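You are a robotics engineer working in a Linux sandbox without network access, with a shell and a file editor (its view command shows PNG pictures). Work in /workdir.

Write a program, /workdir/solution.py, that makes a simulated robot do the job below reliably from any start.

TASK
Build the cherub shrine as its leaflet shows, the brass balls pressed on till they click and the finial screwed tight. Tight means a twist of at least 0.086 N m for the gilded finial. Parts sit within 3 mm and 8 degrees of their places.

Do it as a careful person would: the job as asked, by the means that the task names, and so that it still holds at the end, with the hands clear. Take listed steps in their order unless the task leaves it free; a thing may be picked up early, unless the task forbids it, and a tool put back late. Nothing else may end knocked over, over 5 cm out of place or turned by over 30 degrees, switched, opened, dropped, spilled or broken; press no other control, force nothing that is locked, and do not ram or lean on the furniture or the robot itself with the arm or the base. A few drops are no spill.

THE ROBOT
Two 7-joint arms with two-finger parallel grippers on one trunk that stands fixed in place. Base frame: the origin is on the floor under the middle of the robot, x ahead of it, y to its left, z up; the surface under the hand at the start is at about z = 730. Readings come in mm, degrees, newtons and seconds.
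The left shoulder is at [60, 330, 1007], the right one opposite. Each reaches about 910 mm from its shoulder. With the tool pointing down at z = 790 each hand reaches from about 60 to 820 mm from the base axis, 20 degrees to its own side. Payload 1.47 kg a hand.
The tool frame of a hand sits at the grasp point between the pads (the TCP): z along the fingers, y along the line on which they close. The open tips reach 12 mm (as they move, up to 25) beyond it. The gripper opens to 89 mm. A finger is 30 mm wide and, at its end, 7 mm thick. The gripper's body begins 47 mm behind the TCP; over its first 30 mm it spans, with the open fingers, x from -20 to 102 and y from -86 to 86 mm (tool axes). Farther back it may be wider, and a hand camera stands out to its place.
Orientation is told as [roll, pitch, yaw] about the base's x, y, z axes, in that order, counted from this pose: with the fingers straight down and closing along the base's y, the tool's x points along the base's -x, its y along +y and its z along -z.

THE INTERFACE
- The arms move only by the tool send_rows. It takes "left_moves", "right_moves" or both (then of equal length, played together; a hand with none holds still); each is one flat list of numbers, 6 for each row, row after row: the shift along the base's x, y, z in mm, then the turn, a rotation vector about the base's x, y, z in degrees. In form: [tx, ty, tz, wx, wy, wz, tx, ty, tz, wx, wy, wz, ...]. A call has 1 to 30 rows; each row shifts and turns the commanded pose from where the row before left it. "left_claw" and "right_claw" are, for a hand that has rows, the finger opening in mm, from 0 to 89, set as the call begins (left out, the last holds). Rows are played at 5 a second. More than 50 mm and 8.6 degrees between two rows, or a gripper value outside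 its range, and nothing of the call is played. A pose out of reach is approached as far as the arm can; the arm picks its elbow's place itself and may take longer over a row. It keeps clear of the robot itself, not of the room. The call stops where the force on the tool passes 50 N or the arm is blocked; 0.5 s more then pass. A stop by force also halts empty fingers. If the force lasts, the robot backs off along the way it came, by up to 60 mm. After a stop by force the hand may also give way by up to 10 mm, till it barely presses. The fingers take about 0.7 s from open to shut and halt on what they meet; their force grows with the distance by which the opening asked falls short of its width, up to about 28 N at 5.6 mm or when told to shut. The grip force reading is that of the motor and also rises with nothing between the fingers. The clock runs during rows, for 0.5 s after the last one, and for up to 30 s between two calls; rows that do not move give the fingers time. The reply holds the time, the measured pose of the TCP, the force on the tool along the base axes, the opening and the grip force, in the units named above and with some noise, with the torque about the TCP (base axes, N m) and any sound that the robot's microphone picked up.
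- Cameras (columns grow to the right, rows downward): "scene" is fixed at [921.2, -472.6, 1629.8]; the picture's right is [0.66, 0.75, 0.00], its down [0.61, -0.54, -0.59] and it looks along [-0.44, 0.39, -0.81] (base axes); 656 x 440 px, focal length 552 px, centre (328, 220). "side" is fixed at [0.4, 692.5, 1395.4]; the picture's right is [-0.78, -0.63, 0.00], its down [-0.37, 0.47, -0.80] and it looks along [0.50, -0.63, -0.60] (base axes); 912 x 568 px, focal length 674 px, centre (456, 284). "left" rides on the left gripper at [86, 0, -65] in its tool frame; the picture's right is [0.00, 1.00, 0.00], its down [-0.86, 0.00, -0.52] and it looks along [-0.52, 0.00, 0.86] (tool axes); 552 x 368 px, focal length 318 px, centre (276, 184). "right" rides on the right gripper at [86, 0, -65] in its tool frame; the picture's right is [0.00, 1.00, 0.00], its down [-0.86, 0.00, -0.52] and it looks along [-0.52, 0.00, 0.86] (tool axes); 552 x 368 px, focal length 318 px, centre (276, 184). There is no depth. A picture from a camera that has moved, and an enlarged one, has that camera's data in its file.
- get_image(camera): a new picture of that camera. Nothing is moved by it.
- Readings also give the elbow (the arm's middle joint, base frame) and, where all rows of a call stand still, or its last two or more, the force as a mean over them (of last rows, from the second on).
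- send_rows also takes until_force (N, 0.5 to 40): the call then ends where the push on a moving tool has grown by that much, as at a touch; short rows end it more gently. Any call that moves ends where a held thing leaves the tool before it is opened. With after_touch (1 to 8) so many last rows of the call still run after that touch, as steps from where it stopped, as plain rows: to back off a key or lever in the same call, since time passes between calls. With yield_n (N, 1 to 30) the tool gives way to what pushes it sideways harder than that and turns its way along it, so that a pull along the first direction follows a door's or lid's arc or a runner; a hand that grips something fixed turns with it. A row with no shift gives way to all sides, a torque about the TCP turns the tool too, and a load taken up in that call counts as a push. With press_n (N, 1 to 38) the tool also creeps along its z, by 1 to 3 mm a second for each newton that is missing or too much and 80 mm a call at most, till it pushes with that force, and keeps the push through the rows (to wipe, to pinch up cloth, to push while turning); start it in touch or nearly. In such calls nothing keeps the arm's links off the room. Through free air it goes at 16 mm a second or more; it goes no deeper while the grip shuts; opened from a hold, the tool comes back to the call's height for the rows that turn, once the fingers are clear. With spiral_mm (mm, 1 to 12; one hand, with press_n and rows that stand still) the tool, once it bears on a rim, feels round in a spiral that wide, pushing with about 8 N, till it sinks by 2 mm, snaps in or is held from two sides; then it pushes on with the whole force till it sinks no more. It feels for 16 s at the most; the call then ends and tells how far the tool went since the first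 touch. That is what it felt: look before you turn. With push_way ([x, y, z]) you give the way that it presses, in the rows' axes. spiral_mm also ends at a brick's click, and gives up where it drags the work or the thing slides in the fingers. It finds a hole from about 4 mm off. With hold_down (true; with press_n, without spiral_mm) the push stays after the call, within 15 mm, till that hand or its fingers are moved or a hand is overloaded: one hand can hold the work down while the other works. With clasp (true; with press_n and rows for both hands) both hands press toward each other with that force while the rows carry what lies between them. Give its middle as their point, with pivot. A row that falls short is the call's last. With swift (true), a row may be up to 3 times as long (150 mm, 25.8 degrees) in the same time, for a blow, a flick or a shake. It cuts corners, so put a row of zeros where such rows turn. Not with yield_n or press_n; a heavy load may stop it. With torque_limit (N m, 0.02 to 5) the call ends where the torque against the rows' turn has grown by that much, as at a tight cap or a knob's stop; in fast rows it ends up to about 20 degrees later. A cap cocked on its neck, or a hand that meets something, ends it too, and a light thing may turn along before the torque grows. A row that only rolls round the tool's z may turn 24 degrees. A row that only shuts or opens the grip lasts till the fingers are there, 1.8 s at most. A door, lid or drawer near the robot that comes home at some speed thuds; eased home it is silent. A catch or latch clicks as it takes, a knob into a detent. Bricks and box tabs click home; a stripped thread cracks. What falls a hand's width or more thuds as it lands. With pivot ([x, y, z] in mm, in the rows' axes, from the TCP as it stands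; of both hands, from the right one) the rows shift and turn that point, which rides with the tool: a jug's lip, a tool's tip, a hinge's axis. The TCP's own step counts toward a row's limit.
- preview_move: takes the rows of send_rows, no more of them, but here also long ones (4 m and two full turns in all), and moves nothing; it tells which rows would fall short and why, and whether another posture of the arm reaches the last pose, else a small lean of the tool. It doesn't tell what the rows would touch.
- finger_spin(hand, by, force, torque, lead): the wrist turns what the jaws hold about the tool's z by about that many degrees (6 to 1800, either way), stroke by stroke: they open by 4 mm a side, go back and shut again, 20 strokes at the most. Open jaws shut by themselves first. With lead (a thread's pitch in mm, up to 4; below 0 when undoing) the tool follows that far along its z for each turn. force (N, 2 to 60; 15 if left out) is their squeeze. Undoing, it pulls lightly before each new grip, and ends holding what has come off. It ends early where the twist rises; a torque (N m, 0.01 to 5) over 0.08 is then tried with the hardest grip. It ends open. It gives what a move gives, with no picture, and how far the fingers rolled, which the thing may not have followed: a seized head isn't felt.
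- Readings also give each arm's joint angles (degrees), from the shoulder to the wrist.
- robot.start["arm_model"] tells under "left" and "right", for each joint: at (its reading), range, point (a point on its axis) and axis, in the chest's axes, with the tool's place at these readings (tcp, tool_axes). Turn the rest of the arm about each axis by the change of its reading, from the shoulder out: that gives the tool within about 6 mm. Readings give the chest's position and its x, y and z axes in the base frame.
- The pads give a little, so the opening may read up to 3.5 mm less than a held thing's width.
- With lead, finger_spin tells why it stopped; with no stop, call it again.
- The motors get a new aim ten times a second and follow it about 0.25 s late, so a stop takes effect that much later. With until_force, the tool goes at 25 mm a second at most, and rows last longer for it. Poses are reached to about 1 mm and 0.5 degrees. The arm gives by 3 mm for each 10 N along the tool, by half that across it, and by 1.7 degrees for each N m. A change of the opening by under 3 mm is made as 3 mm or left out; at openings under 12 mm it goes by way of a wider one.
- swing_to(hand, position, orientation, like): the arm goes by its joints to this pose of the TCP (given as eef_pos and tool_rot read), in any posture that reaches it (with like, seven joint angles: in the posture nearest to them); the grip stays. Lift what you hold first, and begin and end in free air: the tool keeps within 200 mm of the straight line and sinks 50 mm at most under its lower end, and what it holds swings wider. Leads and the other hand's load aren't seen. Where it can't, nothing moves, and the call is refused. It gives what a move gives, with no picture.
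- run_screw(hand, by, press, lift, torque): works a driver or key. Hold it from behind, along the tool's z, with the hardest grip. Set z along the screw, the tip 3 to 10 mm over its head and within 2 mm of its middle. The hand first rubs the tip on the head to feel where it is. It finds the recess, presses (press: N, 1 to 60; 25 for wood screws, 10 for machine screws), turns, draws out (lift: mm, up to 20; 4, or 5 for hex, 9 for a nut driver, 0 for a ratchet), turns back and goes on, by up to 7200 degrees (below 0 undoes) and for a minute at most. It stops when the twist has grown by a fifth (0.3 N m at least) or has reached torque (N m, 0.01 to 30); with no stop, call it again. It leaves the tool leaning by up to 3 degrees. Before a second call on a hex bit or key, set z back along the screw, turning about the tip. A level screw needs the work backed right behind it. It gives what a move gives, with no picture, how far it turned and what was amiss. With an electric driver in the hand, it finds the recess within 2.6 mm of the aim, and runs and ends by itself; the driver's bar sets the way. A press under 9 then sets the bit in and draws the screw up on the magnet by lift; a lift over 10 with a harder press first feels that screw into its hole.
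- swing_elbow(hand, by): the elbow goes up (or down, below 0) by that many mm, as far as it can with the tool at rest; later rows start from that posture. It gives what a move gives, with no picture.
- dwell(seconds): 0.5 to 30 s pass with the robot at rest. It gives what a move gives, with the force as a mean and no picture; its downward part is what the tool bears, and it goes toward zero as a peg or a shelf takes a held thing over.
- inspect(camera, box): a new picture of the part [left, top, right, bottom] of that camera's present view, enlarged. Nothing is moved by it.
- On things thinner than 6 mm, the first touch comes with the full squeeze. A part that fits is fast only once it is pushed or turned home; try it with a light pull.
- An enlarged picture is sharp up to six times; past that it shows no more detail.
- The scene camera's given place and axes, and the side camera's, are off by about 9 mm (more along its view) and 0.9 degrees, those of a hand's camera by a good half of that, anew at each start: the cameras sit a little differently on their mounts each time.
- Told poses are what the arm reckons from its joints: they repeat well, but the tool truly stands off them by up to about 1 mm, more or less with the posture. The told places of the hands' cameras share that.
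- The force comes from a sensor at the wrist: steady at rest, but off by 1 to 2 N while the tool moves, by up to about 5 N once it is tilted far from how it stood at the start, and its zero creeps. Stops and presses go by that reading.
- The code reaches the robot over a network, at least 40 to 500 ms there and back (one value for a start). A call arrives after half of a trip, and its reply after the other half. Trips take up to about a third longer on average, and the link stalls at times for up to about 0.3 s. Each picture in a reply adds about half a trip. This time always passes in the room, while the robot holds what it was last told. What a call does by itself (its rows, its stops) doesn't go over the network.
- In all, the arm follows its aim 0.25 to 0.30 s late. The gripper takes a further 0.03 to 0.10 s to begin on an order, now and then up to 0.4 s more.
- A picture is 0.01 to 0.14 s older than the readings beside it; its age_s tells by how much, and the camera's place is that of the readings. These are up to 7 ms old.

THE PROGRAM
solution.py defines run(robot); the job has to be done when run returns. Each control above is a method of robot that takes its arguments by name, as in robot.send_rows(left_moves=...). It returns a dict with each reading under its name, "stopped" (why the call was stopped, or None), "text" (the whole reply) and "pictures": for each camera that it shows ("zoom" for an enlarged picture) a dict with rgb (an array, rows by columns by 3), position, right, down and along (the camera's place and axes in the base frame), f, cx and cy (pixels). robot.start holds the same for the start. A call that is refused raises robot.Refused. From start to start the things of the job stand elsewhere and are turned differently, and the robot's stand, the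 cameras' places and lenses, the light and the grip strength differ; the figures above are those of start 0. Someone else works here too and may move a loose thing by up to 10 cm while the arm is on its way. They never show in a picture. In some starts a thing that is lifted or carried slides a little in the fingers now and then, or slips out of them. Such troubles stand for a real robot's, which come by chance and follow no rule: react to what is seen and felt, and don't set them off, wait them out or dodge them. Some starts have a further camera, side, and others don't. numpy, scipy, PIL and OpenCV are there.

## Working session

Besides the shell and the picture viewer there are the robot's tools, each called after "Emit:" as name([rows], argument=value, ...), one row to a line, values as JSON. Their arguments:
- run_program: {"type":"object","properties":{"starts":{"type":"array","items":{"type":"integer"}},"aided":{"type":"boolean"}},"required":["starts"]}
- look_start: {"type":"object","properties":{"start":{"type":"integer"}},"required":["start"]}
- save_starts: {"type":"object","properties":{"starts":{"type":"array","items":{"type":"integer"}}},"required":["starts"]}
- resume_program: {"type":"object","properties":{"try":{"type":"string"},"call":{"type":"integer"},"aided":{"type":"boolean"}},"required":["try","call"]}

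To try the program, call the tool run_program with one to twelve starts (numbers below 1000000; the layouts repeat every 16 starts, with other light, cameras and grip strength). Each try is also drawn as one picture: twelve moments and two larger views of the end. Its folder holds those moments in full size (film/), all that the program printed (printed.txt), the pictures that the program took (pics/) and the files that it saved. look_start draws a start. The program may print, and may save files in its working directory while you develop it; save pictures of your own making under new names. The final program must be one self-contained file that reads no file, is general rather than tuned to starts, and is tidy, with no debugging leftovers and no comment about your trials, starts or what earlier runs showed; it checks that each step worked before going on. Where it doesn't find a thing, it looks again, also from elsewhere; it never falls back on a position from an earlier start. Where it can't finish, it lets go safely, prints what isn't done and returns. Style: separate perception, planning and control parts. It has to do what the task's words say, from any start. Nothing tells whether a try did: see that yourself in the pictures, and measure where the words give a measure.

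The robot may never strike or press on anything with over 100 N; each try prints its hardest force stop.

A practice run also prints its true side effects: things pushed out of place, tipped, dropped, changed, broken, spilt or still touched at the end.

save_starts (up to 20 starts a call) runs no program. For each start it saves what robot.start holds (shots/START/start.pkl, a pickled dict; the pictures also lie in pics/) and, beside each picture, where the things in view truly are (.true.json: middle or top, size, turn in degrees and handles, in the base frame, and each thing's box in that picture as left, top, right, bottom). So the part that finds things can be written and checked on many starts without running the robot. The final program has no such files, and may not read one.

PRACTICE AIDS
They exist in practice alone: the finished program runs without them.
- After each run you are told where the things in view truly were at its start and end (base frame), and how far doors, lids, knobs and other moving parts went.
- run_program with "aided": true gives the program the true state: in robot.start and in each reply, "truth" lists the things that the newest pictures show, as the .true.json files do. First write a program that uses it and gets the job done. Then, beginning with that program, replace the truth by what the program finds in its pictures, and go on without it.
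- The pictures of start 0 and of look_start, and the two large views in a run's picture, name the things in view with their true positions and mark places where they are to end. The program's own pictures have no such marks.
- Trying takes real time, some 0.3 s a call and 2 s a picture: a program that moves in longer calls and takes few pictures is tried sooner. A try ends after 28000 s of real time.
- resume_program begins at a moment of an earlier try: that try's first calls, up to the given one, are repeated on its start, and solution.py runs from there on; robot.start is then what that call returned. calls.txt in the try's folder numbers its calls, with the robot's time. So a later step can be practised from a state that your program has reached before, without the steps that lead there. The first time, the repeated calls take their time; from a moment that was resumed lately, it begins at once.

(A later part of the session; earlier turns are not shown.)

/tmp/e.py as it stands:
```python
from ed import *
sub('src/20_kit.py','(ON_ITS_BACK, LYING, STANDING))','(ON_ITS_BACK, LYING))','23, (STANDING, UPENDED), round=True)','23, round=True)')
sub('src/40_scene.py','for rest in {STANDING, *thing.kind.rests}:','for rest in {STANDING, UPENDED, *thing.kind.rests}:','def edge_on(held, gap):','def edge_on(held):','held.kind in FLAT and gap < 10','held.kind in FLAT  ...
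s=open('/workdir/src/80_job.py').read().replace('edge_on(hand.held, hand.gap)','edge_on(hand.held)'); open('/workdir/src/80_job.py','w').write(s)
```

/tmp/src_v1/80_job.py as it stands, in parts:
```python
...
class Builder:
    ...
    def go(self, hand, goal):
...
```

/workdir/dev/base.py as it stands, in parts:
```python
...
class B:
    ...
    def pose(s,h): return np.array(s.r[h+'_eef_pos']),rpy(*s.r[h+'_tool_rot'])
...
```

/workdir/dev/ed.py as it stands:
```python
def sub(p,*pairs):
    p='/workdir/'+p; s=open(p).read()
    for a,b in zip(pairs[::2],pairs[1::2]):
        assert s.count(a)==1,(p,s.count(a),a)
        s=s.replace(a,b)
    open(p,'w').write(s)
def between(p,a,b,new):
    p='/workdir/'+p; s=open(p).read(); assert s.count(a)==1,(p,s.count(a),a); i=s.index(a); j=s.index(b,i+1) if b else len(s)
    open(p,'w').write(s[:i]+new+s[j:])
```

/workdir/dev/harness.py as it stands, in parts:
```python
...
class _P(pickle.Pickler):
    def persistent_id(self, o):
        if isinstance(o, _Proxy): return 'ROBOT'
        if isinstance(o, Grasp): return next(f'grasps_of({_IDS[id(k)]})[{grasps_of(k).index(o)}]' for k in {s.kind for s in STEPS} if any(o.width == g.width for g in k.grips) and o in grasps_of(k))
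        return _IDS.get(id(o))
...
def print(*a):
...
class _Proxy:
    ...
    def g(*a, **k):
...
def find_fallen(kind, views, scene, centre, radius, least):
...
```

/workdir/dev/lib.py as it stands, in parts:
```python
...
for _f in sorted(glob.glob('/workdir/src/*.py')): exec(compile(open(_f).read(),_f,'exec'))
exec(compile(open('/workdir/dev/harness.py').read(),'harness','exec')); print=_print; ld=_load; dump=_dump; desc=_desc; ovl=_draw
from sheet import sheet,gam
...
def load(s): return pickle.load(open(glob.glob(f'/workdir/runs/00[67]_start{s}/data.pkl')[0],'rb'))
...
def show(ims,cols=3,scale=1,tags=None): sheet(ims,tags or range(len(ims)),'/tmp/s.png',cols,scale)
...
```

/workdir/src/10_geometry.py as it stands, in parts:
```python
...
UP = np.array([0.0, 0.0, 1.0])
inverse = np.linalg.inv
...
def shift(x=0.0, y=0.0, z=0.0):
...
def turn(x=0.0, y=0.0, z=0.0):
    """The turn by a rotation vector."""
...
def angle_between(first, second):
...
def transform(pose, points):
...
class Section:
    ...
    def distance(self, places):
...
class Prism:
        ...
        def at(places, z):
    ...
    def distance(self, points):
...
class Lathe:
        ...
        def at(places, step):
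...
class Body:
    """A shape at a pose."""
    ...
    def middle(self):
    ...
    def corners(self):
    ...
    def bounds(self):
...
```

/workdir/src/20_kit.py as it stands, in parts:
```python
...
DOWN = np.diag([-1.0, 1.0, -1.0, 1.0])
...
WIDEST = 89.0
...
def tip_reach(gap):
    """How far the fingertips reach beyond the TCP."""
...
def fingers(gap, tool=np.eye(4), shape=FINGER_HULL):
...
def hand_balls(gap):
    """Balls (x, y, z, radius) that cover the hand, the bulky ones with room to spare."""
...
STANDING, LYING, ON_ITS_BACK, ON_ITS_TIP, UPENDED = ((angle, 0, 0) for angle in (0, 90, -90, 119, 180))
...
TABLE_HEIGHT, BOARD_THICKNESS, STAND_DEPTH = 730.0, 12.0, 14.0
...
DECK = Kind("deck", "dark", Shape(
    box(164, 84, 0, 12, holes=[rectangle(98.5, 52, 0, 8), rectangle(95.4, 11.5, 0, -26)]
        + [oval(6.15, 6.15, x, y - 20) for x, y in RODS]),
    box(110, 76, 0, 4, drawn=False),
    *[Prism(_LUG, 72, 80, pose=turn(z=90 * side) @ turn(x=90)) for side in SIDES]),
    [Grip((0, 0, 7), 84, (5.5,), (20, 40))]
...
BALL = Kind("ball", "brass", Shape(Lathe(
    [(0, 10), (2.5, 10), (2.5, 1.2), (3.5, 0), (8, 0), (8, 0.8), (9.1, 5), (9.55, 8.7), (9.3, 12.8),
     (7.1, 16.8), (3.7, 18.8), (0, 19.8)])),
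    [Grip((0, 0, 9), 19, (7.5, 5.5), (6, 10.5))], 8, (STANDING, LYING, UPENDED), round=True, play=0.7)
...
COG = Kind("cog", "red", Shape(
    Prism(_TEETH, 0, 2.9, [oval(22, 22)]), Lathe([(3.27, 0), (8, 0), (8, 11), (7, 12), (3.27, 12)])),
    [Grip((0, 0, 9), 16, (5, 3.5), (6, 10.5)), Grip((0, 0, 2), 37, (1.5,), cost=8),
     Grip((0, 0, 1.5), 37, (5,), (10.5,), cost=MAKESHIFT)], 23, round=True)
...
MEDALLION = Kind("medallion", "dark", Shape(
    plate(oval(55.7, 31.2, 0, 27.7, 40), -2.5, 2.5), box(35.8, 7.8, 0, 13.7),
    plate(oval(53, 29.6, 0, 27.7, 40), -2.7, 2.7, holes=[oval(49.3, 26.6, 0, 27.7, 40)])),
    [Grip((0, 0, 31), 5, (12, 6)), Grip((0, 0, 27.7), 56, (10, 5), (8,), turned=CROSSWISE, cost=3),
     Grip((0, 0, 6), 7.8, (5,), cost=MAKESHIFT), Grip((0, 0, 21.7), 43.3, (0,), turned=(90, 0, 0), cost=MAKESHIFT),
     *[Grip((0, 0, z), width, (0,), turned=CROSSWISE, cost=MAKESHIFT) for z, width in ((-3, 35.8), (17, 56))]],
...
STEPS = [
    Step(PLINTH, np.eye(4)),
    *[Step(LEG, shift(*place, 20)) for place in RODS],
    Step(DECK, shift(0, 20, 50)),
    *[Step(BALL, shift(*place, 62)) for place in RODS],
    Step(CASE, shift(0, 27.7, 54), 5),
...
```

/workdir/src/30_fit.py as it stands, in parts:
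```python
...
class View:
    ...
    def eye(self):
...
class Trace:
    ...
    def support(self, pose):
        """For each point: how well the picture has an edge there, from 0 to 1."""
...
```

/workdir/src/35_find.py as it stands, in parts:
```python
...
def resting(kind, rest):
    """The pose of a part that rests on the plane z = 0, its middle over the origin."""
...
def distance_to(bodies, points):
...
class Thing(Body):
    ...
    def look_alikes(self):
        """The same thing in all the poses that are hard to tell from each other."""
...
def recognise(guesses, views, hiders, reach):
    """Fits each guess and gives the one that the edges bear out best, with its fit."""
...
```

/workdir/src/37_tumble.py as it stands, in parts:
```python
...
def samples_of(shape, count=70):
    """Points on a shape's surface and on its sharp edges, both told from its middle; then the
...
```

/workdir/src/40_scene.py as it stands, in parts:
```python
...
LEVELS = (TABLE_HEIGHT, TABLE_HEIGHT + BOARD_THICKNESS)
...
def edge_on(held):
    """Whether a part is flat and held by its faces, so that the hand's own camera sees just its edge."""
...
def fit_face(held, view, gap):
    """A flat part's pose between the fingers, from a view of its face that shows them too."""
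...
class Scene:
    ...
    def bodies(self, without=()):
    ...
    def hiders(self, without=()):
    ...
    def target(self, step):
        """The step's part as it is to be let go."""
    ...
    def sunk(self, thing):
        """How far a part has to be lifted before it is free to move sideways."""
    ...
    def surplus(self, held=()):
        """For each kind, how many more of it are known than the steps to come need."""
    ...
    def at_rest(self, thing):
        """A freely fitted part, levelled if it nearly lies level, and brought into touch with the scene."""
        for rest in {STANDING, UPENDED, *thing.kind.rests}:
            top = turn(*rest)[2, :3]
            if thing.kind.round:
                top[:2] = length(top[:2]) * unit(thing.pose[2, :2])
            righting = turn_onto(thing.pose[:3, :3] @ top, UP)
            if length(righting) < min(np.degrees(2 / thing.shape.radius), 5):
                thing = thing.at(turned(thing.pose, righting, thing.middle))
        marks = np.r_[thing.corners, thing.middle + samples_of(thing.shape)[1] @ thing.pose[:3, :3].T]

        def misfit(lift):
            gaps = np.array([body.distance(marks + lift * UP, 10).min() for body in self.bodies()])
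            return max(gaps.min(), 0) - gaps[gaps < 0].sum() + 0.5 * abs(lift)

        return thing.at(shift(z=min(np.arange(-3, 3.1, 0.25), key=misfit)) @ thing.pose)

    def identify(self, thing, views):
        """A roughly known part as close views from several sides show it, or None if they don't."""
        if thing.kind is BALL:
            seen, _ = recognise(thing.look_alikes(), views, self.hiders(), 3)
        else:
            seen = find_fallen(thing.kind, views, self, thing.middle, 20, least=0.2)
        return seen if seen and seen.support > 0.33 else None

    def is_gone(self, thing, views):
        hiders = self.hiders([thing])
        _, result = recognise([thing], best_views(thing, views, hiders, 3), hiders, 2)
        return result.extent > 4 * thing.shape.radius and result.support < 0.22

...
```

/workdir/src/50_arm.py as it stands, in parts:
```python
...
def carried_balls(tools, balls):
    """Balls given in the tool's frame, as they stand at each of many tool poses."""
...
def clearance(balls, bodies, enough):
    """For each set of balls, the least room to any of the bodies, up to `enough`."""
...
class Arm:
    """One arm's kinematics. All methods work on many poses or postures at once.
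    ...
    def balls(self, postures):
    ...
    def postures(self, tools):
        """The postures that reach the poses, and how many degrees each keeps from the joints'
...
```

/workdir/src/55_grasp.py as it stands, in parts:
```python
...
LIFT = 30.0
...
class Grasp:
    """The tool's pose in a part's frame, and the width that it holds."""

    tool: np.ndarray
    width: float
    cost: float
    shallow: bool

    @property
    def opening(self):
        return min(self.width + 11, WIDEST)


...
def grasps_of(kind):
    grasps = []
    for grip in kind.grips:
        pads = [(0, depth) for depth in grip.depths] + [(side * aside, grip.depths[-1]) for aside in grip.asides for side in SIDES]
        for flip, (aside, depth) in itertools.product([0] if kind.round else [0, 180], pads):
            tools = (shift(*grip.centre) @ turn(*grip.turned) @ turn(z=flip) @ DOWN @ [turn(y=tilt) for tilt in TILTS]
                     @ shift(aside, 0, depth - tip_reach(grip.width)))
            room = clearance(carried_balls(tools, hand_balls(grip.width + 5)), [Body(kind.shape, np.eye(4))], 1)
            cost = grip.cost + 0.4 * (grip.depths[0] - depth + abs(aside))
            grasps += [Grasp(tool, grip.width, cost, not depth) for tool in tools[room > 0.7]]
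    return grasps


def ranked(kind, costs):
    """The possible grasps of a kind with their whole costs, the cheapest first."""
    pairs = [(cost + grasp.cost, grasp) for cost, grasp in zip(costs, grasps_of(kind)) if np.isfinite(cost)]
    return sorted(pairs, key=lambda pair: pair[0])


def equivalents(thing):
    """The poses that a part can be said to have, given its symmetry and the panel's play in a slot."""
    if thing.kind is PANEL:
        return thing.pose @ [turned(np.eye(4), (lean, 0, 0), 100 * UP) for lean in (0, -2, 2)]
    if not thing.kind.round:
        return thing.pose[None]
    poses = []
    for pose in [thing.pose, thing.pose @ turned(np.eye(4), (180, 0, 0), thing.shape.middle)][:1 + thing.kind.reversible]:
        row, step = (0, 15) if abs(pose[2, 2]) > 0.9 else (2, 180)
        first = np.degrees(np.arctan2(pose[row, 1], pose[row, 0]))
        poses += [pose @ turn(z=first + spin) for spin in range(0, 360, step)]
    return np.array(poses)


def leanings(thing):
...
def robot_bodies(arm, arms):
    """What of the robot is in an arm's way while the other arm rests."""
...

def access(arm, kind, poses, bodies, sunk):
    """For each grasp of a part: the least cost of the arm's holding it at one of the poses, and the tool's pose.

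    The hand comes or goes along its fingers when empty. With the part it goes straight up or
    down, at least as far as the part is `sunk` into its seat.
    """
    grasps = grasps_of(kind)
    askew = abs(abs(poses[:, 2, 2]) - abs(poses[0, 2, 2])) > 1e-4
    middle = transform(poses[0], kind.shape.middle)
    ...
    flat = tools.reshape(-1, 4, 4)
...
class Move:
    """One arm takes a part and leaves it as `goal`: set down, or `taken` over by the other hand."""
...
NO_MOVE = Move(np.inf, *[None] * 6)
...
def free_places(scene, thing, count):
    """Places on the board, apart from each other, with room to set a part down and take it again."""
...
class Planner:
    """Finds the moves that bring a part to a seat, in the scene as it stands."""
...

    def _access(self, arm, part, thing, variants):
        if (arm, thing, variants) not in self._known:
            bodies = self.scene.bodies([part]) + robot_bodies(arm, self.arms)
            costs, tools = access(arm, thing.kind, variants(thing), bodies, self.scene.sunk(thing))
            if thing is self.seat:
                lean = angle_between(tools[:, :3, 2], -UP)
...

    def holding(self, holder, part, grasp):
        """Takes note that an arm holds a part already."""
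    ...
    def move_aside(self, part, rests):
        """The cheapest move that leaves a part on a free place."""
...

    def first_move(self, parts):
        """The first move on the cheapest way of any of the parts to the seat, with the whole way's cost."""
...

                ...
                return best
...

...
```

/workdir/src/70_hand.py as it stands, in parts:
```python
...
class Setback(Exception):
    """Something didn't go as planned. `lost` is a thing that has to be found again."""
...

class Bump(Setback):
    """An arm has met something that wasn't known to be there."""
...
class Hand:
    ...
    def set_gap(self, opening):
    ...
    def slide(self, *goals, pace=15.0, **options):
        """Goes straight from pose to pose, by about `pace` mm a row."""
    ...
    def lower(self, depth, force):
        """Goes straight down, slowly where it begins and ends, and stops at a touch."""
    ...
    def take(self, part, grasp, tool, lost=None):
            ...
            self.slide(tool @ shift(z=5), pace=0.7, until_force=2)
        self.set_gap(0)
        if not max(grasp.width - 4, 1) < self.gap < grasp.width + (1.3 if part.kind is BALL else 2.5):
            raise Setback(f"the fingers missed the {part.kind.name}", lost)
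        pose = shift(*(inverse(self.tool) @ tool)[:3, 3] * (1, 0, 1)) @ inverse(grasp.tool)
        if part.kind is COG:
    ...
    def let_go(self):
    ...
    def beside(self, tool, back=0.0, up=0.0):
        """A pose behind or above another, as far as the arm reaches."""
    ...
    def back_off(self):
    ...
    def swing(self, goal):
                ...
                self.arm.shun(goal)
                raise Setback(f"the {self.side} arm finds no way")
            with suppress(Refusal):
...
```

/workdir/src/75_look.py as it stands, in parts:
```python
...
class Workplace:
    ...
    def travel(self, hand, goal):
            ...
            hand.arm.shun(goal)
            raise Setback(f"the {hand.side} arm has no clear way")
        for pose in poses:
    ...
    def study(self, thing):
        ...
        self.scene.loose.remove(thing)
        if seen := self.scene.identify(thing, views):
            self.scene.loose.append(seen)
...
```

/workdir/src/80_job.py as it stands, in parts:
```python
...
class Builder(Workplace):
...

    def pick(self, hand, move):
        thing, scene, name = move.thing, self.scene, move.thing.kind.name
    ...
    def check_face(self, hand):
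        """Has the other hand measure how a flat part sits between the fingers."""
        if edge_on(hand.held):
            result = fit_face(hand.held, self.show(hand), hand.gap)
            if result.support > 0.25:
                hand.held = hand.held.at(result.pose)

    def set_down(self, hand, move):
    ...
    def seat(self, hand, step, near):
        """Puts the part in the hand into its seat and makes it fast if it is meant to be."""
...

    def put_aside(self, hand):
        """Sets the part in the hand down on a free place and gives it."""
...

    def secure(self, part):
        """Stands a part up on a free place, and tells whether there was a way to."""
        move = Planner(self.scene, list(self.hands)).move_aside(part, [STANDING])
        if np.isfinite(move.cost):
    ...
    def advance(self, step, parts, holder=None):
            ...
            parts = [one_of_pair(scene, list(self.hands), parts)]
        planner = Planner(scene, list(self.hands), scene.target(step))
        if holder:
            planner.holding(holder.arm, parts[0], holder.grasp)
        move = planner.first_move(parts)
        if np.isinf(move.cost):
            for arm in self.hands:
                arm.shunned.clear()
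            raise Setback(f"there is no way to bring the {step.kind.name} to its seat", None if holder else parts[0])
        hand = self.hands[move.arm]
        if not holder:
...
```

```bash
cd /workdir/dev; mkdir -p noway; cat > t_noway.py <<'E'
# random flat resting poses of a slipped part -> is there a way?  t_noway.py SEED N [kinds]
from lib import *
rng=np.random.default_rng(int(sys.argv[1])); st=load(17)['start']; arms=[Arm(x,st) for x in('left','right')]
ks=[i for i,s in enumerate(STEPS) if i and (not sys.argv[3:] or any(a in s.kind.name for a in sys.argv[3:]))]
for it in range(int(sys.argv[2])):
    s=rng.integers(16,32); n=ks[it%len(ks)]; sc=ld(f'/workdir/dev/sc{s}.pkl'); kind=STEPS[n].kind
    for k,c in sc.surplus().items():
        for t in sorted([t for t in sc.loose if t.kind is k],key=lambda t:t.support)[:max(c,0)]: sc.loose.remove(t)
    t=None
    for k in range(1,n+1):
        c=[t for t in sc.loose if t.kind is STEPS[k].kind]; t=c[rng.integers(len(c))] if c else None
        if t: sc.loose.remove(t)
        if k<n: sc.shrine.append(sc.seat(STEPS[k]))
    if not t: continue
    rests={COG:[STANDING,UPENDED],DECK:[STANDING]*3+[UPENDED],MEDALLION:[LYING,ON_ITS_BACK]}.get(kind,list(kind.rests)+[LYING]*2*(kind.round))
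    for _ in range(500):
        f=rng.uniform()**2; p=t.middle*(1-f)+f*sc.seat(STEPS[n]).middle+rng.normal(size=3)*(110 if kind.round else 55)
        th=t.at(turn(z=rng.uniform(0,360))@resting(kind,rests[rng.integers(len(rests))])); th=th.at(shift(*(p-th.middle)*(1,1,0))@th.pose)
        onb=sc.board.distance(np.array([[*p[:2],735]]))[0]<0
        th=th.at(shift(z=LEVELS[int(onb)])@th.pose); m=np.r_[th.corners,th.middle+samples_of(th.shape)[1]@th.pose[:3,:3].T]
        if sc.table.distance(np.array([[*p[:2],600]]))[0]<-10 and min(b.distance(m,5).min() for b in sc.bodies())>-0.4: break
    else: continue
    sc.loose.append(th); t0=time.time(); pl=Planner(sc,arms,sc.target(STEPS[n])); m=pl.first_move([th])
    w={g.width for a in arms for g,c in zip(grasps_of(kind),pl._access(a,th,th,equivalents)[0]) if np.isfinite(c)}
    print(sys.argv[1],it,s,n,desc(th),'board' if onb else 'table',transform(inverse(sc.board.pose),th.middle)[:2].round(),'%.0f'%m.cost,w if np.isinf(m.cost) else '','%.0fs'%(time.time()-t0),flush=True)
    if np.isinf(m.cost): dump((sc,th,n),f'/workdir/dev/noway/{sys.argv[1]}_{it}.pkl')
E
grep -n "def resting" -A8 ../src/*.py | head -14
(OMP_NUM_THREADS=1 timeout 550 python3 t_noway.py 1 120 > /tmp/nw1.txt 2>&1 &); OMP_NUM_THREADS=1 timeout 550 python3 t_noway.py 2 120 > /tmp/nw2.txt 2>&1; sleep 5; wc -l /tmp/nw?.txt; grep -h -E "inf|Error" /tmp/nw?.txt | sort -k4 -n
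```

```text
../src/35_find.py:90:def resting(kind, rest):
../src/35_find.py-91-    """The pose of a part that rests on the plane z = 0, its middle over the origin."""
../src/35_find.py-92-    body = Body(kind.shape, turn(*rest))
../src/35_find.py-93-    return shift(*-body.middle[:2], -body.corners[:, 2].min()) @ body.pose
../src/35_find.py-94-
../src/35_find.py-95-
../src/35_find.py-96-@lru_cache(maxsize=None)
../src/35_find.py-97-def template(kind, rest):
../src/35_find.py-98-    """Points on top of a resting part, near its outline, and points in the air just beside it."""
--
../src/70_hand.py:62:    def resting(self):
../src/70_hand.py-63-        return length(self.way_to(self.arm.rest)) < 10
../src/70_hand.py-64-
../src/70_hand.py-65-    @property
  113 /tmp/nw1.txt
  119 /tmp/nw2.txt
  232 total
1 0 23 1 leg [481, 261, 752] up0.0 s0.48 board [ 40. 310.] inf set() 15s
1 80 31 1 leg [742, -19, 740] up0.0 s0.48 table [203.  30.] inf set() 11s
2 100 18 1 leg [353, 36, 752] up0.0 s0.68 board [-88. 136.] inf set() 12s
2 40 21 1 leg [419, -59, 752] up0.0 s0.66 board [-120. -109.] inf set() 14s
1 41 21 2 leg [655, 105, 752] up0.0 s0.66 board [116.  56.] inf set() 14s
1 82 27 3 leg [264, 470, 740] up0.0 s0.42 table [-175.  370.] inf set() 14s
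1 103 30 4 leg [406, 115, 752] up0.0 s0.59 board [-85.  66.] inf set() 13s
2 43 23 4 leg [500, 265, 752] up0.0 s0.48 board [ 59. 315.] inf set() 14s
2 105 25 6 ball [264, 63, 740] up0.0 s0.81 table [-176.  -37.] inf set() 4s
2 25 30 6 ball [514, -232, 751] up-1.0 s0.75 board [  23. -281.] inf set() 6s
1 26 29 7 ball [625, -54, 752] up0.0 s0.81 board [ 134. -105.] inf set() 5s
1 46 17 7 ball [314, -204, 740] up0.0 s0.86 table [-177. -254.] inf set() 6s
1 6 16 7 ball [309, -234, 740] up0.0 s0.80 table [-175. -188.] inf set() 5s
1 66 30 7 ball [679, -131, 739] up-1.0 s0.73 table [ 188. -181.] inf {19} 5s
2 46 31 7 ball [546, -304, 752] up0.0 s0.85 board [   7. -255.] inf set() 5s
1 47 27 8 ball [482, -85, 752] up0.0 s0.82 board [  43. -185.] inf set() 5s
2 27 24 8 ball [436, -201, 752] up0.0 s0.82 board [  -4. -300.] inf set() 4s
2 67 31 8 ball [574, -259, 752] up0.0 s0.85 board [  35. -211.] inf set() 4s
2 48 20 9 ball [783, -144, 752] up0.0 s0.87 board [ 143. -143.] inf set() 4s
2 68 30 9 ball [526, -125, 751] up-1.0 s0.73 board [  35. -175.] inf set() 5s
1 10 28 11 cherub panel [613, -207, 750] up0.0 s0.59 board [ 121. -308.] inf set() 1s
1 50 25 11 cherub panel [521, -173, 750] up0.0 s0.64 board [  81. -273.] inf set() 1s
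2 110 22 11 cherub panel [697, -348, 738] up0.0 s0.73 table [ 211. -298.] inf set() 1s
1 51 26 12 wing [575, -175, 745] up0.0 s0.76 board [  84. -176.] inf set() 2s
2 111 31 12 wing [528, -272, 745] up0.0 s0.66 board [ -11. -223.] inf set() 2s
2 71 24 12 wing [447, -46, 745] up0.0 s0.73 board [  10. -145.] inf set() 2s
1 112 30 13 wing [682, -67, 733] up0.0 s0.73 table [ 191. -117.] inf set() 2s
2 12 18 13 wing [589, -203, 745] up0.0 s0.67 board [ 148. -102.] inf set() 2s
1 113 21 14 cog [728, 282, 736] up-1.0 s0.29 table [190. 232.] inf {37} 5s
1 33 23 14 cog [520, 76, 748] up-1.0 s0.40 board [ 79. 126.] inf {37} 5s
1 114 26 15 finial [572, -82, 751] up-0.5 s0.48 board [ 81. -83.] inf set() 6s
1 74 26 15 finial [579, 7, 755] up0.0 s0.48 board [88.  5.] inf set() 6s
2 94 26 15 finial [666, 25, 743] up0.0 s0.48 table [175.  24.] inf set() 6s
1 37 29 18 candle [381, 20, 749] up0.0 s0.66 board [-111.  -31.] inf set() 8s
2 117 20 18 candle [843, -372, 737] up0.0 s0.46 table [ 204. -371.] inf set() 5s
1 58 27 19 candle [408, -171, 749] up0.0 s0.54 board [ -31. -272.] inf set() 7s
1 79 28 20 medallion [584, -147, 746] up0.0 s0.68 board [  92. -249.] inf set() 4s
```

```bash
cd /workdir; cd dev; cat > t_rough.py <<'E'
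from lib import *
st=load(17)['start']; arms=[Arm(x,st) for x in('left','right')]
def marks_of(t): return np.r_[t.corners,t.middle+samples_of(t.shape)[:2].reshape(-1,3)@t.pose[:3,:3].T]
def free(arm,tools,gap,bodies,need=1):
    q,spare=arm.postures(tools); balls=np.concatenate([carried_balls(tools,hand_balls(gap)),arm.balls(q)],1)
    return (spare>3)&(clearance(balls,bodies,3)>need)
def rough(sc,t,extra):
    M=marks_of(t); floor=M[:,2].min(); out=[]; bodies=sc.bodies([t])
    for yaw in range(0,360,15):
        F=shift(*t.middle[:2],floor)@turn(z=yaw); P=transform(inverse(F),M); w=np.ptp(P[:,1]); c=(P[:,1].min()+P[:,1].max())/2
        if w>84: continue
        x=(P[P[:,1].argmin(),0]+P[P[:,1].argmax(),0])/2; h=np.ptp(P[:,2])
        T=np.array([F@shift(x,c,z)@DOWN@turn(y=l)@shift(a,0,-tip_reach(w)) for l in (0,-20,20,-40,40) for a in (0,-10,10) for z in (1.5,max(h/2-5,2))])
        tip=np.array([transform(k,[(16,0,tip_reach(w)),(-16,0,tip_reach(w))])[:,2].min() for k in T]); T[:,2,3]+=np.maximum(floor+1.5-tip,0)
        for arm in arms:
            b=bodies+robot_bodies(arm,arms); ok=free(arm,T,round(w+extra),b)
            for back in (15,40,70):
                if ok.any(): ok&=free(arm,T@shift(z=-back),round(w+extra),b)
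            if ok.any(): out.append((yaw%180,round(w)))
    return sorted(set(out))
def nudge(sc,t):
    M=marks_of(t); floor=M[:,2].min(); out=[]; bodies=sc.bodies([t]); others=[b for b in bodies if b.bounds[1][2]>floor+1]
    for yaw in range(0,360,15):
        d=transform(turn(z=yaw),(1,0,0))
        far=next((k for k in range(10,90,10) if distance_to(others,M+k*d).min()<0.5),90)-10
        if far<30: continue
        F=shift(*t.middle[:2],floor+1.5)@turn(z=yaw); back=transform(inverse(F),M)[:,0].min()
        T=np.array([F@shift(back-2-half)@turn(z=s)@DOWN@turn(x=l)@shift(z=-tip_reach(0)-abs(l)/8) for s,half in((90,7),(270,7),(0,16),(180,16)) for l in (0,-25,25)])
        for arm in arms:
            b=bodies+robot_bodies(arm,arms); ok=free(arm,T,0,b)
            for P in (T@shift(z=-15),T@shift(z=-40),shift(*15*d)@T,shift(*30*d)@T):
                if ok.any(): ok&=free(arm,P,0,b)
            if ok.any(): out.append(yaw)
    return sorted(set(out))
for f in sorted(glob.glob('noway/*.pkl')):
    sc,t,n=ld(f); near=sorted((round(b.distance(marks_of(t),60).min()),getattr(getattr(b,'kind',0),'name','stands' if b is sc.stands else 'wall')[-5:]) for b in sc.bodies([t,sc.table]+[sc.board]*int(t.corners[:,2].min()>740)))[:2]
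    print(f[6:-4],t.kind.name[-6:],'up%.0f'%t.pose[2,2],near,'rough',len(rough(sc,t,11)),len(rough(sc,t,5)),'nudge',len(nudge(sc,t)),flush=True)
E
python3 t_rough.py
```

```text
1_0 leg up0 [(0, 'deck'), (52, ' case')] rough 5 5 nudge 0
1_10  panel up0 [(0, 'tands'), (8, 'llion')] rough 0 0 nudge 0
1_103 leg up0 [(12, 'linth'), (31, 'leg')] rough 8 10 nudge 6
1_112 wing up0 [(0, 'board'), (8, 'aflet')] rough 1 0 nudge 0
1_113 cog up-1 [(2, 'aflet'), (5, 'board')] rough 1 2 nudge 0
1_114 finial up-0 [(10, 'linth'), (23, 'leg')] rough 9 10 nudge 10
1_116 cup up-1 [(1, 'linth'), (28, 'deck')] rough 2 2 nudge 1
1_26 ball up0 [(7, 'linth'), (15, 'tands')] rough 4 3 nudge 1
1_33 cog up-1 [(11, 'linth'), (28, 'leg')] rough 10 10 nudge 9
1_37 candle up0 [(-3, 'andle'), (34, 'linth')] rough 12 10 nudge 0
1_41 leg up0 [(3, 'linth'), (60, 'aflet')] rough 4 5 nudge 0
1_46 ball up0 [(2, 'board'), (29, 'andle')] rough 4 5 nudge 2
1_47 ball up0 [(5, 'wing'), (13, 'tands')] rough 9 8 nudge 0
1_50  panel up0 [(-1, 'tands'), (0, 'llion')] rough 0 0 nudge 0
1_51 wing up0 [(3, 'tands'), (24, 'wing')] rough 4 5 nudge 4
1_58 candle up0 [(-6, 'tands'), (67, 'llion')] rough 7 8 nudge 0
1_6 ball up0 [(-1, 'board'), (20, 'andle')] rough 2 2 nudge 0
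1_66 ball up-1 [(13, 'board'), (19, 'aflet')] rough 6 11 nudge 3
1_74 finial up0 [(19, 'linth'), (37, ' case')] rough 9 9 nudge 10
1_79 allion up0 [(0, 'tands'), (85, 'aflet')] rough 9 9 nudge 0
1_80 leg up0 [(8, 'aflet'), (25, 'board')] rough 8 10 nudge 4
1_82 leg up0 [(-1, 'board'), (103, 'leg')] rough 8 8 nudge 3
2_100 leg up0 [(3, 'deck'), (48, 'leg')] rough 6 8 nudge 3
2_105 ball up0 [(1, 'board'), (74, 'inial')] rough 2 2 nudge 2
2_110  panel up0 [(-1, 'board'), (12, 'tands')] rough 0 0 nudge 0
2_111 wing up0 [(12, 'tands'), (47, 'llion')] rough 5 4 nudge 10
2_117 candle up0 [(29, 'board'), (52, 'tands')] rough 8 8 nudge 0
2_12 wing up0 [(6, 'tands'), (16, 'linth')] rough 5 5 nudge 7
2_25 ball up-1 [(6, 'tands'), (8, 'ball')] rough 2 4 nudge 0
2_27 ball up0 [(2, 'tands'), (40, 'llion')] rough 9 9 nudge 0
2_40 leg up0 [(0, 'cup'), (62, 'tands')] rough 7 7 nudge 0
2_43 leg up0 [(19, 'deck'), (38, ' case')] rough 9 10 nudge 12
2_46 ball up0 [(13, 'tands'), (31, 'llion')] rough 8 12 nudge 6
2_48 ball up0 [(2, 'tands'), (9, 'wing')] rough 0 0 nudge 0
2_67 ball up0 [(21, 'wing'), (39, 'tands')] rough 12 12 nudge 15
2_68 ball up-1 [(3, 'wing'), (5, 'tands')] rough 4 4 nudge 3
2_71 wing up0 [(4, 'linth'), (17, 'tands')] rough 7 6 nudge 1
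2_94 finial up0 [(-1, 'board'), (0, 'aflet')] rough 0 0 nudge 0
```

```bash
cd /workdir; for s in 19 23 26 27 28 29 30 31; do echo -n "$s: "; grep -h "FIT.*identify_ball" runs/046_start$s/log.txt | awk '{printf "%s:%s ", substr($2,1,4), $4}'; echo; done | cut -c1-500; cd dev; cat > /tmp/x.py <<'E'
from lib import *
fs=sorted(glob.glob('/workdir/runs/046_start23/fits/0[345]*identify_ball.png'))[:6]+sorted(glob.glob('/workdir/runs/046_start31/fits/*identify_ball.png'))[:10]
show([cv2.imread(f)[...,::-1] for f in fs],4,.7,[f[-45:-43][:0]+f.split('start')[1][:2]+' '+f.split('/')[-1][:4] for f in fs])
E
python3 - < /tmp/x.py
```

```text
19: 0078:0.80 
23: 0237:0.40 0455:0.31 0465:0.26 0487:0.26 0508:0.74 0529:0.75 0550:0.74 0571:0.75 0592:0.74 0613:0.73 0634:0.74 
26: 0275:0.88 
27: 0282:0.84 0345:0.83 
28: 0336:0.28 0357:0.83 0593:0.81 0737:0.79 0989:0.81 0999:0.27 1020:0.33 1041:0.28 1079:0.80 1108:0.81 1137:0.83 1167:0.83 1196:0.83 1232:0.14 1291:0.80 1321:0.41 
29: 0396:0.82 
30: 
31: 0094:0.37 0342:0.27 0364:0.31 0387:0.27 0409:0.29 0506:0.35 0528:0.31 0550:0.30 0621:0.30 0643:0.42 0664:0.19 0735:0.37 0757:0.19 0779:0.23 0801:0.31 0872:0.37 0893:0.19 0964:0.23 1046:0.21 1067:0.34 1094:0.68 1115:0.32 1138:0.25 1209:0.23 1290:0.22 1311:0.43 1342:0.19 1363:0.22 1434:0.24 1515:0.34 
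```

View /tmp/s.png

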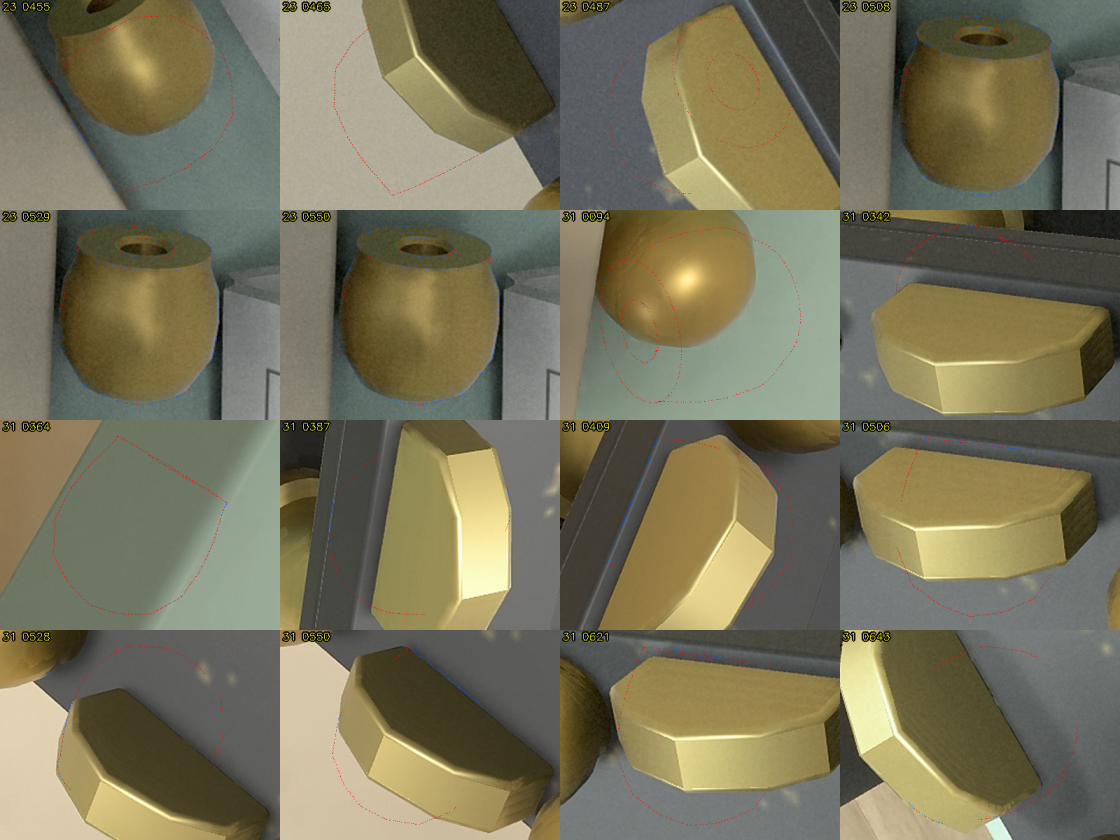

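```bash
cd /workdir; grep -n "class Thing" -A62 src/35_find.py; grep -n "^def fitted" -A45 src/35_find.py; grep -n "^def colours_of" -B3 -A22 src/35_find.py; for s in 19 23 26 27 28 29 30 31; do grep -h ">> fallen r20 " runs/046_start$s/log.txt; done | sed 's/>> fallen r20 //; s/\[.*\]//' | awk '{k=$1; a[k]=a[k] " " substr($NF,2)} END {for (k in a) print k, a[k]}'
```

```text
147:class Thing(Body):
148-    """A body of a known kind, and how well the pictures bore it out."""
149-
150-    kind: Kind
151-    support: float = 1.0
152-
153-    def at(self, pose):
154-        return replace(self, pose=pose)
155-
156-    @property
157-    def foot(self):
158-        """The corners of its underside."""
159-        return self.corners[self.shape.corners[:, 2] < 0.1]
160-
161-    @property
162-    def upright(self):
163-        return self.pose[2, 2] > 0.9
164-
165-    def angle_to(self, pose):
166-        """By how much it is turned from a pose, as far as that can be told."""
167-        if not self.kind.round:
168-            return length(turn_between(self.pose, pose))
169-        angle = angle_between(self.pose[:3, 2], pose[:3, 2])
170-        return min(angle, 180 - angle) if self.kind.reversible else angle
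171-
172-    def reversed(self):
173-        """The same thing the other way round, in which it is most easily mistaken."""
174-        axis = self.pose[:3, 0] if self.kind.round and abs(self.pose[2, 2]) > 0.9 else UP
175-        return self.at(turned(self.pose, 180 * axis, self.middle))
176-
177-    def look_alikes(self):
178-        """The same thing in all the poses that are hard to tell from each other."""
179-        if self.kind is not BALL:
180-            return [self, self.reversed()]
181-        turns = [(0, 0), *itertools.product(range(0, 360, 30), range(60, 180, 30)), (0, 180)]
182-        return [self.at(shift(*self.middle) @ turn(z=yaw) @ turn(x=tilt) @ shift(*-self.shape.middle))
183-                for yaw, tilt in turns]
184-
185-    def overlaps(self, other):
186-        """Whether both are small parts and take up much the same room."""
187-        small = self.kind in SMALL and isinstance(other, Thing) and other.kind in SMALL
188-        return small and other.distance(self.middle[None])[0] < 4 or small and length(self.middle - other.middle) < 12
189-
190-    def is_like(self, other):
191-        swing = np.radians(self.angle_to(other.pose)) * self.shape.radius
192-        return self.kind is other.kind and max(swing, length(self.middle - other.middle)) < 10
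193-
194-
195-def best_views(body, views, hiders, count):
196-    """The views that show most of a body, from different places."""
197-    points = body.corners[::len(body.shape.corners) // 40 + 1]
198-    points = body.middle + 0.8 * (points - body.middle)
199-    shares = [view.visible(points, hiders).mean() for view in views]
200-    ranked = sorted(zip(shares, views), key=lambda pair: -pair[0] ** 2 / pair[1].pixel_size(body.middle))
201-    return [view for share, view in ranked if share > 0.1][:count]
202-
203-
204-def recognise(guesses, views, hiders, reach):
205-    """Fits each guess and gives the one that the edges bear out best, with its fit."""
206-    def fitted(thing, reach, views):
207-        swivel = np.degrees(reach / thing.shape.radius)
208-        lean = 0 if abs(thing.pose[2, 2]) > 0.999 else swivel / 2
209-        result = fit(thing, views, [reach, reach, 0.3, lean, lean, swivel], reach, hiders, count=160)
21-
22-
23-@lru_cache(maxsize=64)
24:def colours_of(view):
25-    """For each pixel, one bit for each of the COLOURS that it has."""
26-    red, yellow, bright = hues_of(view)
27-    red, yellow = red - view.cast[0], yellow - view.cast[1]
28-    green, tan = red < -0.18, np.hypot(red, yellow) < 0.05
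29-    ground = (bright + 0.2 * green)[green | tan]
30-    bright = bright - (np.percentile(ground[::9], 70) if len(ground) > 5000 else np.percentile(bright, 97))
31-    table, board = green & (bright > -1), tan & (bright > -0.7)
32-    cog = (red > 0.12) & (red > 0.55 * yellow)
33-    brass = (yellow > 0.15 - 0.2 * np.minimum(bright, 0)) & ~cog
34-    white = (yellow < -0.045) & (bright > -0.25) & ~green
35-    dark = ((bright < -0.65) | (yellow < -0.17) & (bright < -0.25)) & ~(table | brass | cog)
36-    glare = (bright > 0.15) & ~(white | green)
37-    masks = (table, board, brass, cog | glare & ~brass, white, dark, dark | brass | glare, ~(table | board))
38-    return sum(mask.astype(np.uint8) << bit for bit, mask in enumerate(masks))
39-
40-
41-class Carving:
42-    """For the points of a grid over the table: in what share of the views each has a colour.
43-
44-    Views in which a known body covers the point are left out.
45-    """
46-
medallion  0.52 0.58 0.63
finial  0.18 0.27 0.20 0.20 0.18 0.20 0.12 0.10 0.21 0.20 0.33 0.21 0.20 0.15 0.21 0.22 0.14 0.15 0.33 0.25 0.31 0.17 0.23 0.14 0.15 0.22 0.21 0.21 0.14 0.16 0.40 0.22 0.19 0.20 0.13 0.20 0.20 0.22 0.18 0.22 0.22 0.29 0.19 0.15 0.30 0.22 0.12 0.19 0.18 0.22 0.17 0.22 0.22 0.20 0.11 0.20 0.17 0.20 0.14 0.14 0.18 0.23 0.26 0.19 0.28 0.67
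None  one one one one one one one one one one one one one
leg  0.71 0.13 0.67 0.78 0.74
cherub  0.59 0.61 0.63 0.61 0.66 0.52 0.66 0.66 0.63
cog  0.65 0.67
wing  0.51 0.66 0.57 0.56 0.56 0.57 0.57 0.57 0.56 0.56 0.57 0.55 0.54 0.54 0.54 0.54 0.54 0.51 0.55 0.51 0.53 0.52 0.52 0.53 0.52
timer  0.59 0.59 0.58 0.59 0.59 0.58 0.60 0.56 0.63 0.62 0.60 0.61 0.63 0.64 0.66 0.60 0.58 0.19 0.61
candle  0.59
deck  0.77 0.74 0.80 0.69 0.72
cup  0.74 0.82 0.76 0.77
```

```bash
cd /workdir/dev; cat > /tmp/x.py <<'E'
from ed import *
sub('src/35_find.py','''    @property
    def upright(self):''','''    @property
    def marks(self):
        """Its corners, and points along its edges."""
        return np.r_[self.corners, self.middle + samples_of(self.shape)[1] @ self.pose[:3, :3].T]

    @property
    def upright(self):''')
sub('src/40_scene.py','''        marks = np.r_[thing.corners, thing.middle + samples_of(thing.shape)[1] @ thing.pose[:3, :3].T]
''','''        marks = thing.marks
''')
between('src/40_scene.py','    def identify(','    def is_gone(','''    def identify(self, thing, views, least):
        """A roughly known part as close views from several sides show it; None if they give it too little support."""
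        seen = find_fallen(thing.kind, views, self, thing.middle, 20, least=0.2)
        if thing.kind is BALL:
            seen, _ = recognise((seen or thing).look_alikes(), views, self.hiders(), 3)
        return seen if seen and seen.support > least else None

''')
sub('src/75_look.py','self.scene.identify(thing, views)','self.scene.identify(thing, views, least=0.46 - 0.06 * self.vain_hunts)',
 'raise Setback(f"the {hand.side} arm has no clear way")','raise NoWay(f"the {hand.side} arm has no clear way")')
sub('src/70_hand.py','''class Bump(Setback):''','''class NoWay(Setback):
    """An arm can't get to where it is wanted."""


class Bump(Setback):''','raise Setback(f"the {self.side} arm finds no way")','raise NoWay(f"the {self.side} arm finds no way")',
'''        self.set_gap(0)
        if not max(''','''        self.set_gap(0)
        if grasp.rough and self.gap > 2:
            grasp = replace(grasp, width=self.gap)
        if not max(''')
sub('src/55_grasp.py','''    """The tool's pose in a part's frame, and the width that it holds."""
''','''    """The tool's pose in a part's frame, and the width that it holds.

    In a `shallow` one the fingertips touch what the part lies on; in a `rough` one the part may turn.
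    """
''','''    shallow: bool

''','''    shallow: bool = False
    rough: bool = False

''','''            room = clearance(carried_balls(tools, hand_balls(grip.width + 5)), [Body(kind.shape, np.eye(4))], 1)
            cost = grip.cost + 0.4 * (grip.depths[0] - depth + abs(aside))
            grasps += [Grasp(tool, grip.width, cost, not depth) for tool in tools[room > 0.7]]
    return grasps
''','''            cost = grip.cost + 0.4 * (grip.depths[0] - depth + abs(aside))
            grasps += [Grasp(tool, grip.width, cost, not depth) for tool in fitting(tools, grip.width, kind)]
    return grasps


def rough_grasps(part):
    """Grasps from above on a part's outline, whichever way that runs as the part lies."""
    grasps, marks, into_part = [], part.marks, inverse(equivalents(part)[0])
    for yaw in range(0, 360, 15):
        frame = shift(*part.middle[:2], marks[:, 2].min()) @ turn(z=yaw)
        points = transform(inverse(frame), marks)
        edges = points[:, 1].min(), points[:, 1].max()
        sides, width = [points[abs(points[:, 1] - edge) < 1] for edge in edges], round(edges[1] - edges[0])
        start, end = max(side[:, 0].min() for side in sides), min(side[:, 0].max() for side in sides)
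        height = max(min(side[:, 2].mean() for side in sides) - 6, points[:, 2].max() - 30, 1.5)
        if width > WIDEST - 5 or start - end > 20:
            continue
        for aside in (0, -9, 9):
            tools = [frame @ shift((start + end) / 2, np.mean(edges), height + (16 - aside * np.sign(tilt)) * abs(tilt) / 57)
                     @ DOWN @ turn(y=tilt) @ shift(aside, 0, -tip_reach(width)) for tilt in (0, -15, 15, -30, 30)]
            cost = 0.6 * abs(aside) + 1.5 * max(start - end, 0)
            grasps += [Grasp(tool, width, cost, points[:, 2].max() < 9, rough=True)
                       for tool in fitting(into_part @ tools, width, part.kind)]
    return grasps
''','''@lru_cache(maxsize=None)
def grasps_of(kind):''','''def fitting(tools, width, kind):
    """Those of the tool's poses, in a part's frame, at which the open hand doesn't touch the part."""
    return tools[clearance(carried_balls(tools, hand_balls(width + 5)), [Body(kind.shape, np.eye(4))], 1) > 0.7]


@lru_cache(maxsize=None)
def grasps_of(kind):''','def access(arm, kind, poses, bodies, sunk):','def access(arm, kind, grasps, poses, bodies, sunk):','''    grasps = grasps_of(kind)
    askew''','''    askew''','''            bodies = self.scene.bodies([part]) + robot_bodies(arm, self.arms)
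            costs, tools = access(arm, thing.kind, variants(thing), bodies, self.scene.sunk(thing))
''','''            costs, tools = access(arm, thing.kind, grasps_of(thing.kind), variants(thing), self._bodies(arm, part),
                                  self.scene.sunk(thing))
''','''    def _access(self, arm, part, thing, variants):''','''    def _bodies(self, arm, part):
        return self.scene.bodies([part]) + robot_bodies(arm, self.arms)

    def _access(self, arm, part, thing, variants):''','''    def first_move(self, parts):''','''    def rough_pick(self, part):
        """The cheapest move that just lifts a part, held anyhow."""
        grasps, moves = rough_grasps(part), [NO_MOVE]
        for arm in self.arms if grasps else ():
            costs, picks = access(arm, part.kind, grasps, equivalents(part)[:1], self._bodies(arm, part), STAND_DEPTH)
            moves += [Move(cost + grasp.cost, arm, part, part, grasp, pick, pick)
                      for cost, grasp, pick in zip(costs, grasps, picks)]
        return min(moves, key=lambda move: move.cost)

    def laying(self, arm, tool, held, gap):
        """The tool's pose for leaving a held part on a free place, anyhow; None if there is none."""
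        places = free_places(self.scene, held, 3)
        for attitude, height in itertools.product((tool, DOWN), (0, 8, 25)):
            part = held.at(attitude @ held.pose)
            pose = shift(*-part.middle[:2], height - part.corners[:, 2].min()) @ part.pose
            poses = np.array([shift(*place) @ turn(z=yaw) @ pose for place in places for yaw in range(0, 360, 30)])
            if places:
                (cost,), (goal,) = access(arm, held.kind, [Grasp(inverse(held.pose), round(gap), 0)], poses,
                                          self._bodies(arm, part), STAND_DEPTH)
                if np.isfinite(cost):
                    return goal
        return None

    def first_move(self, parts):''')
sub('src/80_job.py','''        """Has the other hand measure how a flat part sits between the fingers."""
        if edge_on(hand.held):
            result = fit_face(hand.held, self.show(hand), hand.gap)
            if result.support > 0.25:
                hand.held = hand.held.at(result.pose)
''','''        """Has the other hand measure how a flat part sits between the fingers, if it can get there."""
        if edge_on(hand.held):
            with suppress(NoWay):
                result = fit_face(hand.held, self.show(hand), hand.gap)
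                if result.support > 0.25:
                    hand.held = hand.held.at(result.pose)
''')
between('src/80_job.py','    def put_aside(','    def secure(','''    def lay_down(self, hand):
        """Lowers the part in the hand onto a free place, anyhow, and gives it as it was let go."""
        tool = self.planner().laying(hand.arm, hand.tool, hand.held, hand.gap)
        if tool is None:
            raise Setback(f"there is no room to put the {hand.held.kind.name} down")
        self.go(hand, hand.beside(tool, up=STAND_DEPTH + LIFT))
        hand.slide(shift(z=15) @ tool, pace=8, until_force=4)
        hand.lower(25, 2.5)
        part = hand.part
        hand.let_go()
        hand.back_off()
        return part

    def put_aside(self, hand):
        """Gets rid of the part in the hand, if possible so that it stays as it is set down, and gives it."""
        part = hand.part
        move = self.planner(holder=hand, part=part).move_aside(part, {STANDING, *part.kind.rests} - {ON_ITS_TIP, UPENDED})
        if np.isinf(move.cost):
            return self.lay_down(hand)
        self.set_down(hand, move)
        return move.goal

    def make_way(self, part, holder):
        """Moves a part that has no way to its seat into the open, and gives it to be looked at anew."""
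        if any(arm.shunned for arm in self.hands):
            for arm in self.hands:
                arm.shunned.clear()
        elif holder:
            return self.put_aside(holder)
        elif part in self.studied and np.isfinite((move := self.planner().rough_pick(part)).cost):
            self.pick(self.hands[move.arm], move)
            return self.lay_down(self.hands[move.arm])
        return None if holder else part

''')
sub('src/80_job.py','move = Planner(self.scene, list(self.hands)).move_aside(part, [STANDING])','move = self.planner().move_aside(part, [STANDING])',
'''        planner = Planner(scene, list(self.hands), scene.target(step))
        if holder:
            planner.holding(holder.arm, parts[0], holder.grasp)
        move = planner.first_move(parts)
        if np.isinf(move.cost):
            for arm in self.hands:
                arm.shunned.clear()
            raise Setback(f"there is no way to bring the {step.kind.name} to its seat", None if holder else parts[0])
''','''        planner = self.planner(scene.target(step), holder, parts[0])
        move = planner.first_move(parts)
        if np.isinf(move.cost):
            part = parts[self.setbacks % len(parts)]
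            raise Setback(f"there was no way to bring the {step.kind.name} to its seat", self.make_way(part, holder))
''','''    def pick(self, hand, move):''','''    def planner(self, seat=None, holder=None, part=None):
        planner = Planner(self.scene, list(self.hands), seat)
        if holder:
            planner.holding(holder.arm, part, holder.grasp)
        return planner

    def pick(self, hand, move):''')
sub('dev/harness.py',"if isinstance(o, Grasp): return","if isinstance(o, Grasp) and not o.rough: return")
E
python3 - < /tmp/x.py; cat > t_rough.py <<'E'
from lib import *
st=load(17)['start']; arms=[Arm(x,st) for x in('left','right')]
for f in sorted(glob.glob('noway/*.pkl')):
    sc,t,n=ld(f); t0=time.time(); pl=Planner(sc,arms); m=pl.rough_pick(t); out=''
    if np.isfinite(m.cost):
        sc.loose.remove(t); held=t.at(inverse(m.grasp.tool)); g=pl.laying(m.arm,m.pick,held,m.grasp.width)
        tip=transform(m.pick,[(16,0,tip_reach(m.grasp.width)),(-16,0,tip_reach(m.grasp.width))])[:,2].min()-t.corners[:,2].min()
        out='w%d gc%.0f lean%.0f tip%.1f '%(m.grasp.width,m.grasp.cost,angle_between(m.pick[:3,2],-UP),tip)
        if g is not None:
            t2=t.at(g@held.pose); sc.loose.append(t2); out+='z%.0f then %.0f'%(t2.corners[:,2].min(),Planner(sc,arms,sc.target(STEPS[n])).first_move([t2]).cost)
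    print(f[6:-4],t.kind.name[-6:],'up%.0f'%t.pose[2,2],'%.0f'%m.cost,out,flush=True)
E
python3 t_rough.py
```

```text
1_0 leg up0 0 w31 gc0 lean0 tip4.4 z742 then 38
1_10  panel up0 inf 
1_103 leg up0 0 w31 gc0 lean0 tip4.4 z742 then 38
1_112 wing up0 inf 
1_113 cog up-1 8 w38 gc0 lean15 tip5.0 z742 then 294
1_114 finial up-0 2 w36 gc0 lean15 tip1.6 z742 then 66
1_116 cup up-1 8 w22 gc5 lean15 tip8.3 z742 then 66
1_26 ball up0 3 w19 gc0 lean15 tip3.6 z742 then 38
1_33 cog up-1 3 w38 gc0 lean30 tip5.4 z742 then inf
1_37 candle up0 3 w54 gc0 lean30 tip1.9 z742 then 43
1_41 leg up0 2 w30 gc0 lean15 tip4.5 z742 then 38
1_46 ball up0 3 w22 gc0 lean30 tip4.0 z742 then 39
1_47 ball up0 3 w22 gc0 lean0 tip3.5 z742 then 38
1_50  panel up0 inf 
1_51 wing up0 inf 
1_58 candle up0 8 w54 gc5 lean30 tip2.2 z742 then 37
1_6 ball up0 6 w21 gc5 lean0 tip3.5 z742 then 38
1_66 ball up-1 2 w19 gc0 lean0 tip3.7 z742 then 78
1_74 finial up0 2 w35 gc0 lean15 tip6.9 z742 then 38
1_79 allion up0 0 w53 gc0 lean0 tip1.5 z742 then 463
1_80 leg up0 2 w32 gc0 lean15 tip4.2 z742 then 27
1_82 leg up0 2 w30 gc0 lean15 tip4.5 z742 then 27
2_100 leg up0 3 w32 gc0 lean30 tip5.1 z742 then 38
2_105 ball up0 7 w22 gc5 lean15 tip3.7 z742 then 41
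2_110  panel up0 inf 
2_111 wing up0 11 w41 gc11 lean0 tip1.5 z742 then 466
2_117 candle up0 3 w54 gc1 lean15 tip1.6 z742 then 29
2_12 wing up0 21 w40 gc18 lean0 tip1.5 z742 then 467
2_25 ball up-1 8 w19 gc5 lean30 tip4.4 z742 then 78
2_27 ball up0 2 w22 gc0 lean15 tip3.6 z741 then 40
2_40 leg up0 0 w31 gc0 lean0 tip4.6 z742 then 33
2_43 leg up0 2 w31 gc0 lean15 tip4.5 z742 then 38
2_46 ball up0 0 w21 gc0 lean0 tip3.5 z742 then 38
2_48 ball up0 inf 
2_67 ball up0 0 w22 gc0 lean0 tip3.5 z742 then 38
2_68 ball up-1 9 w19 gc5 lean30 tip4.4 z742 then 78
2_71 wing up0 inf 
2_94 finial up0 inf 
```

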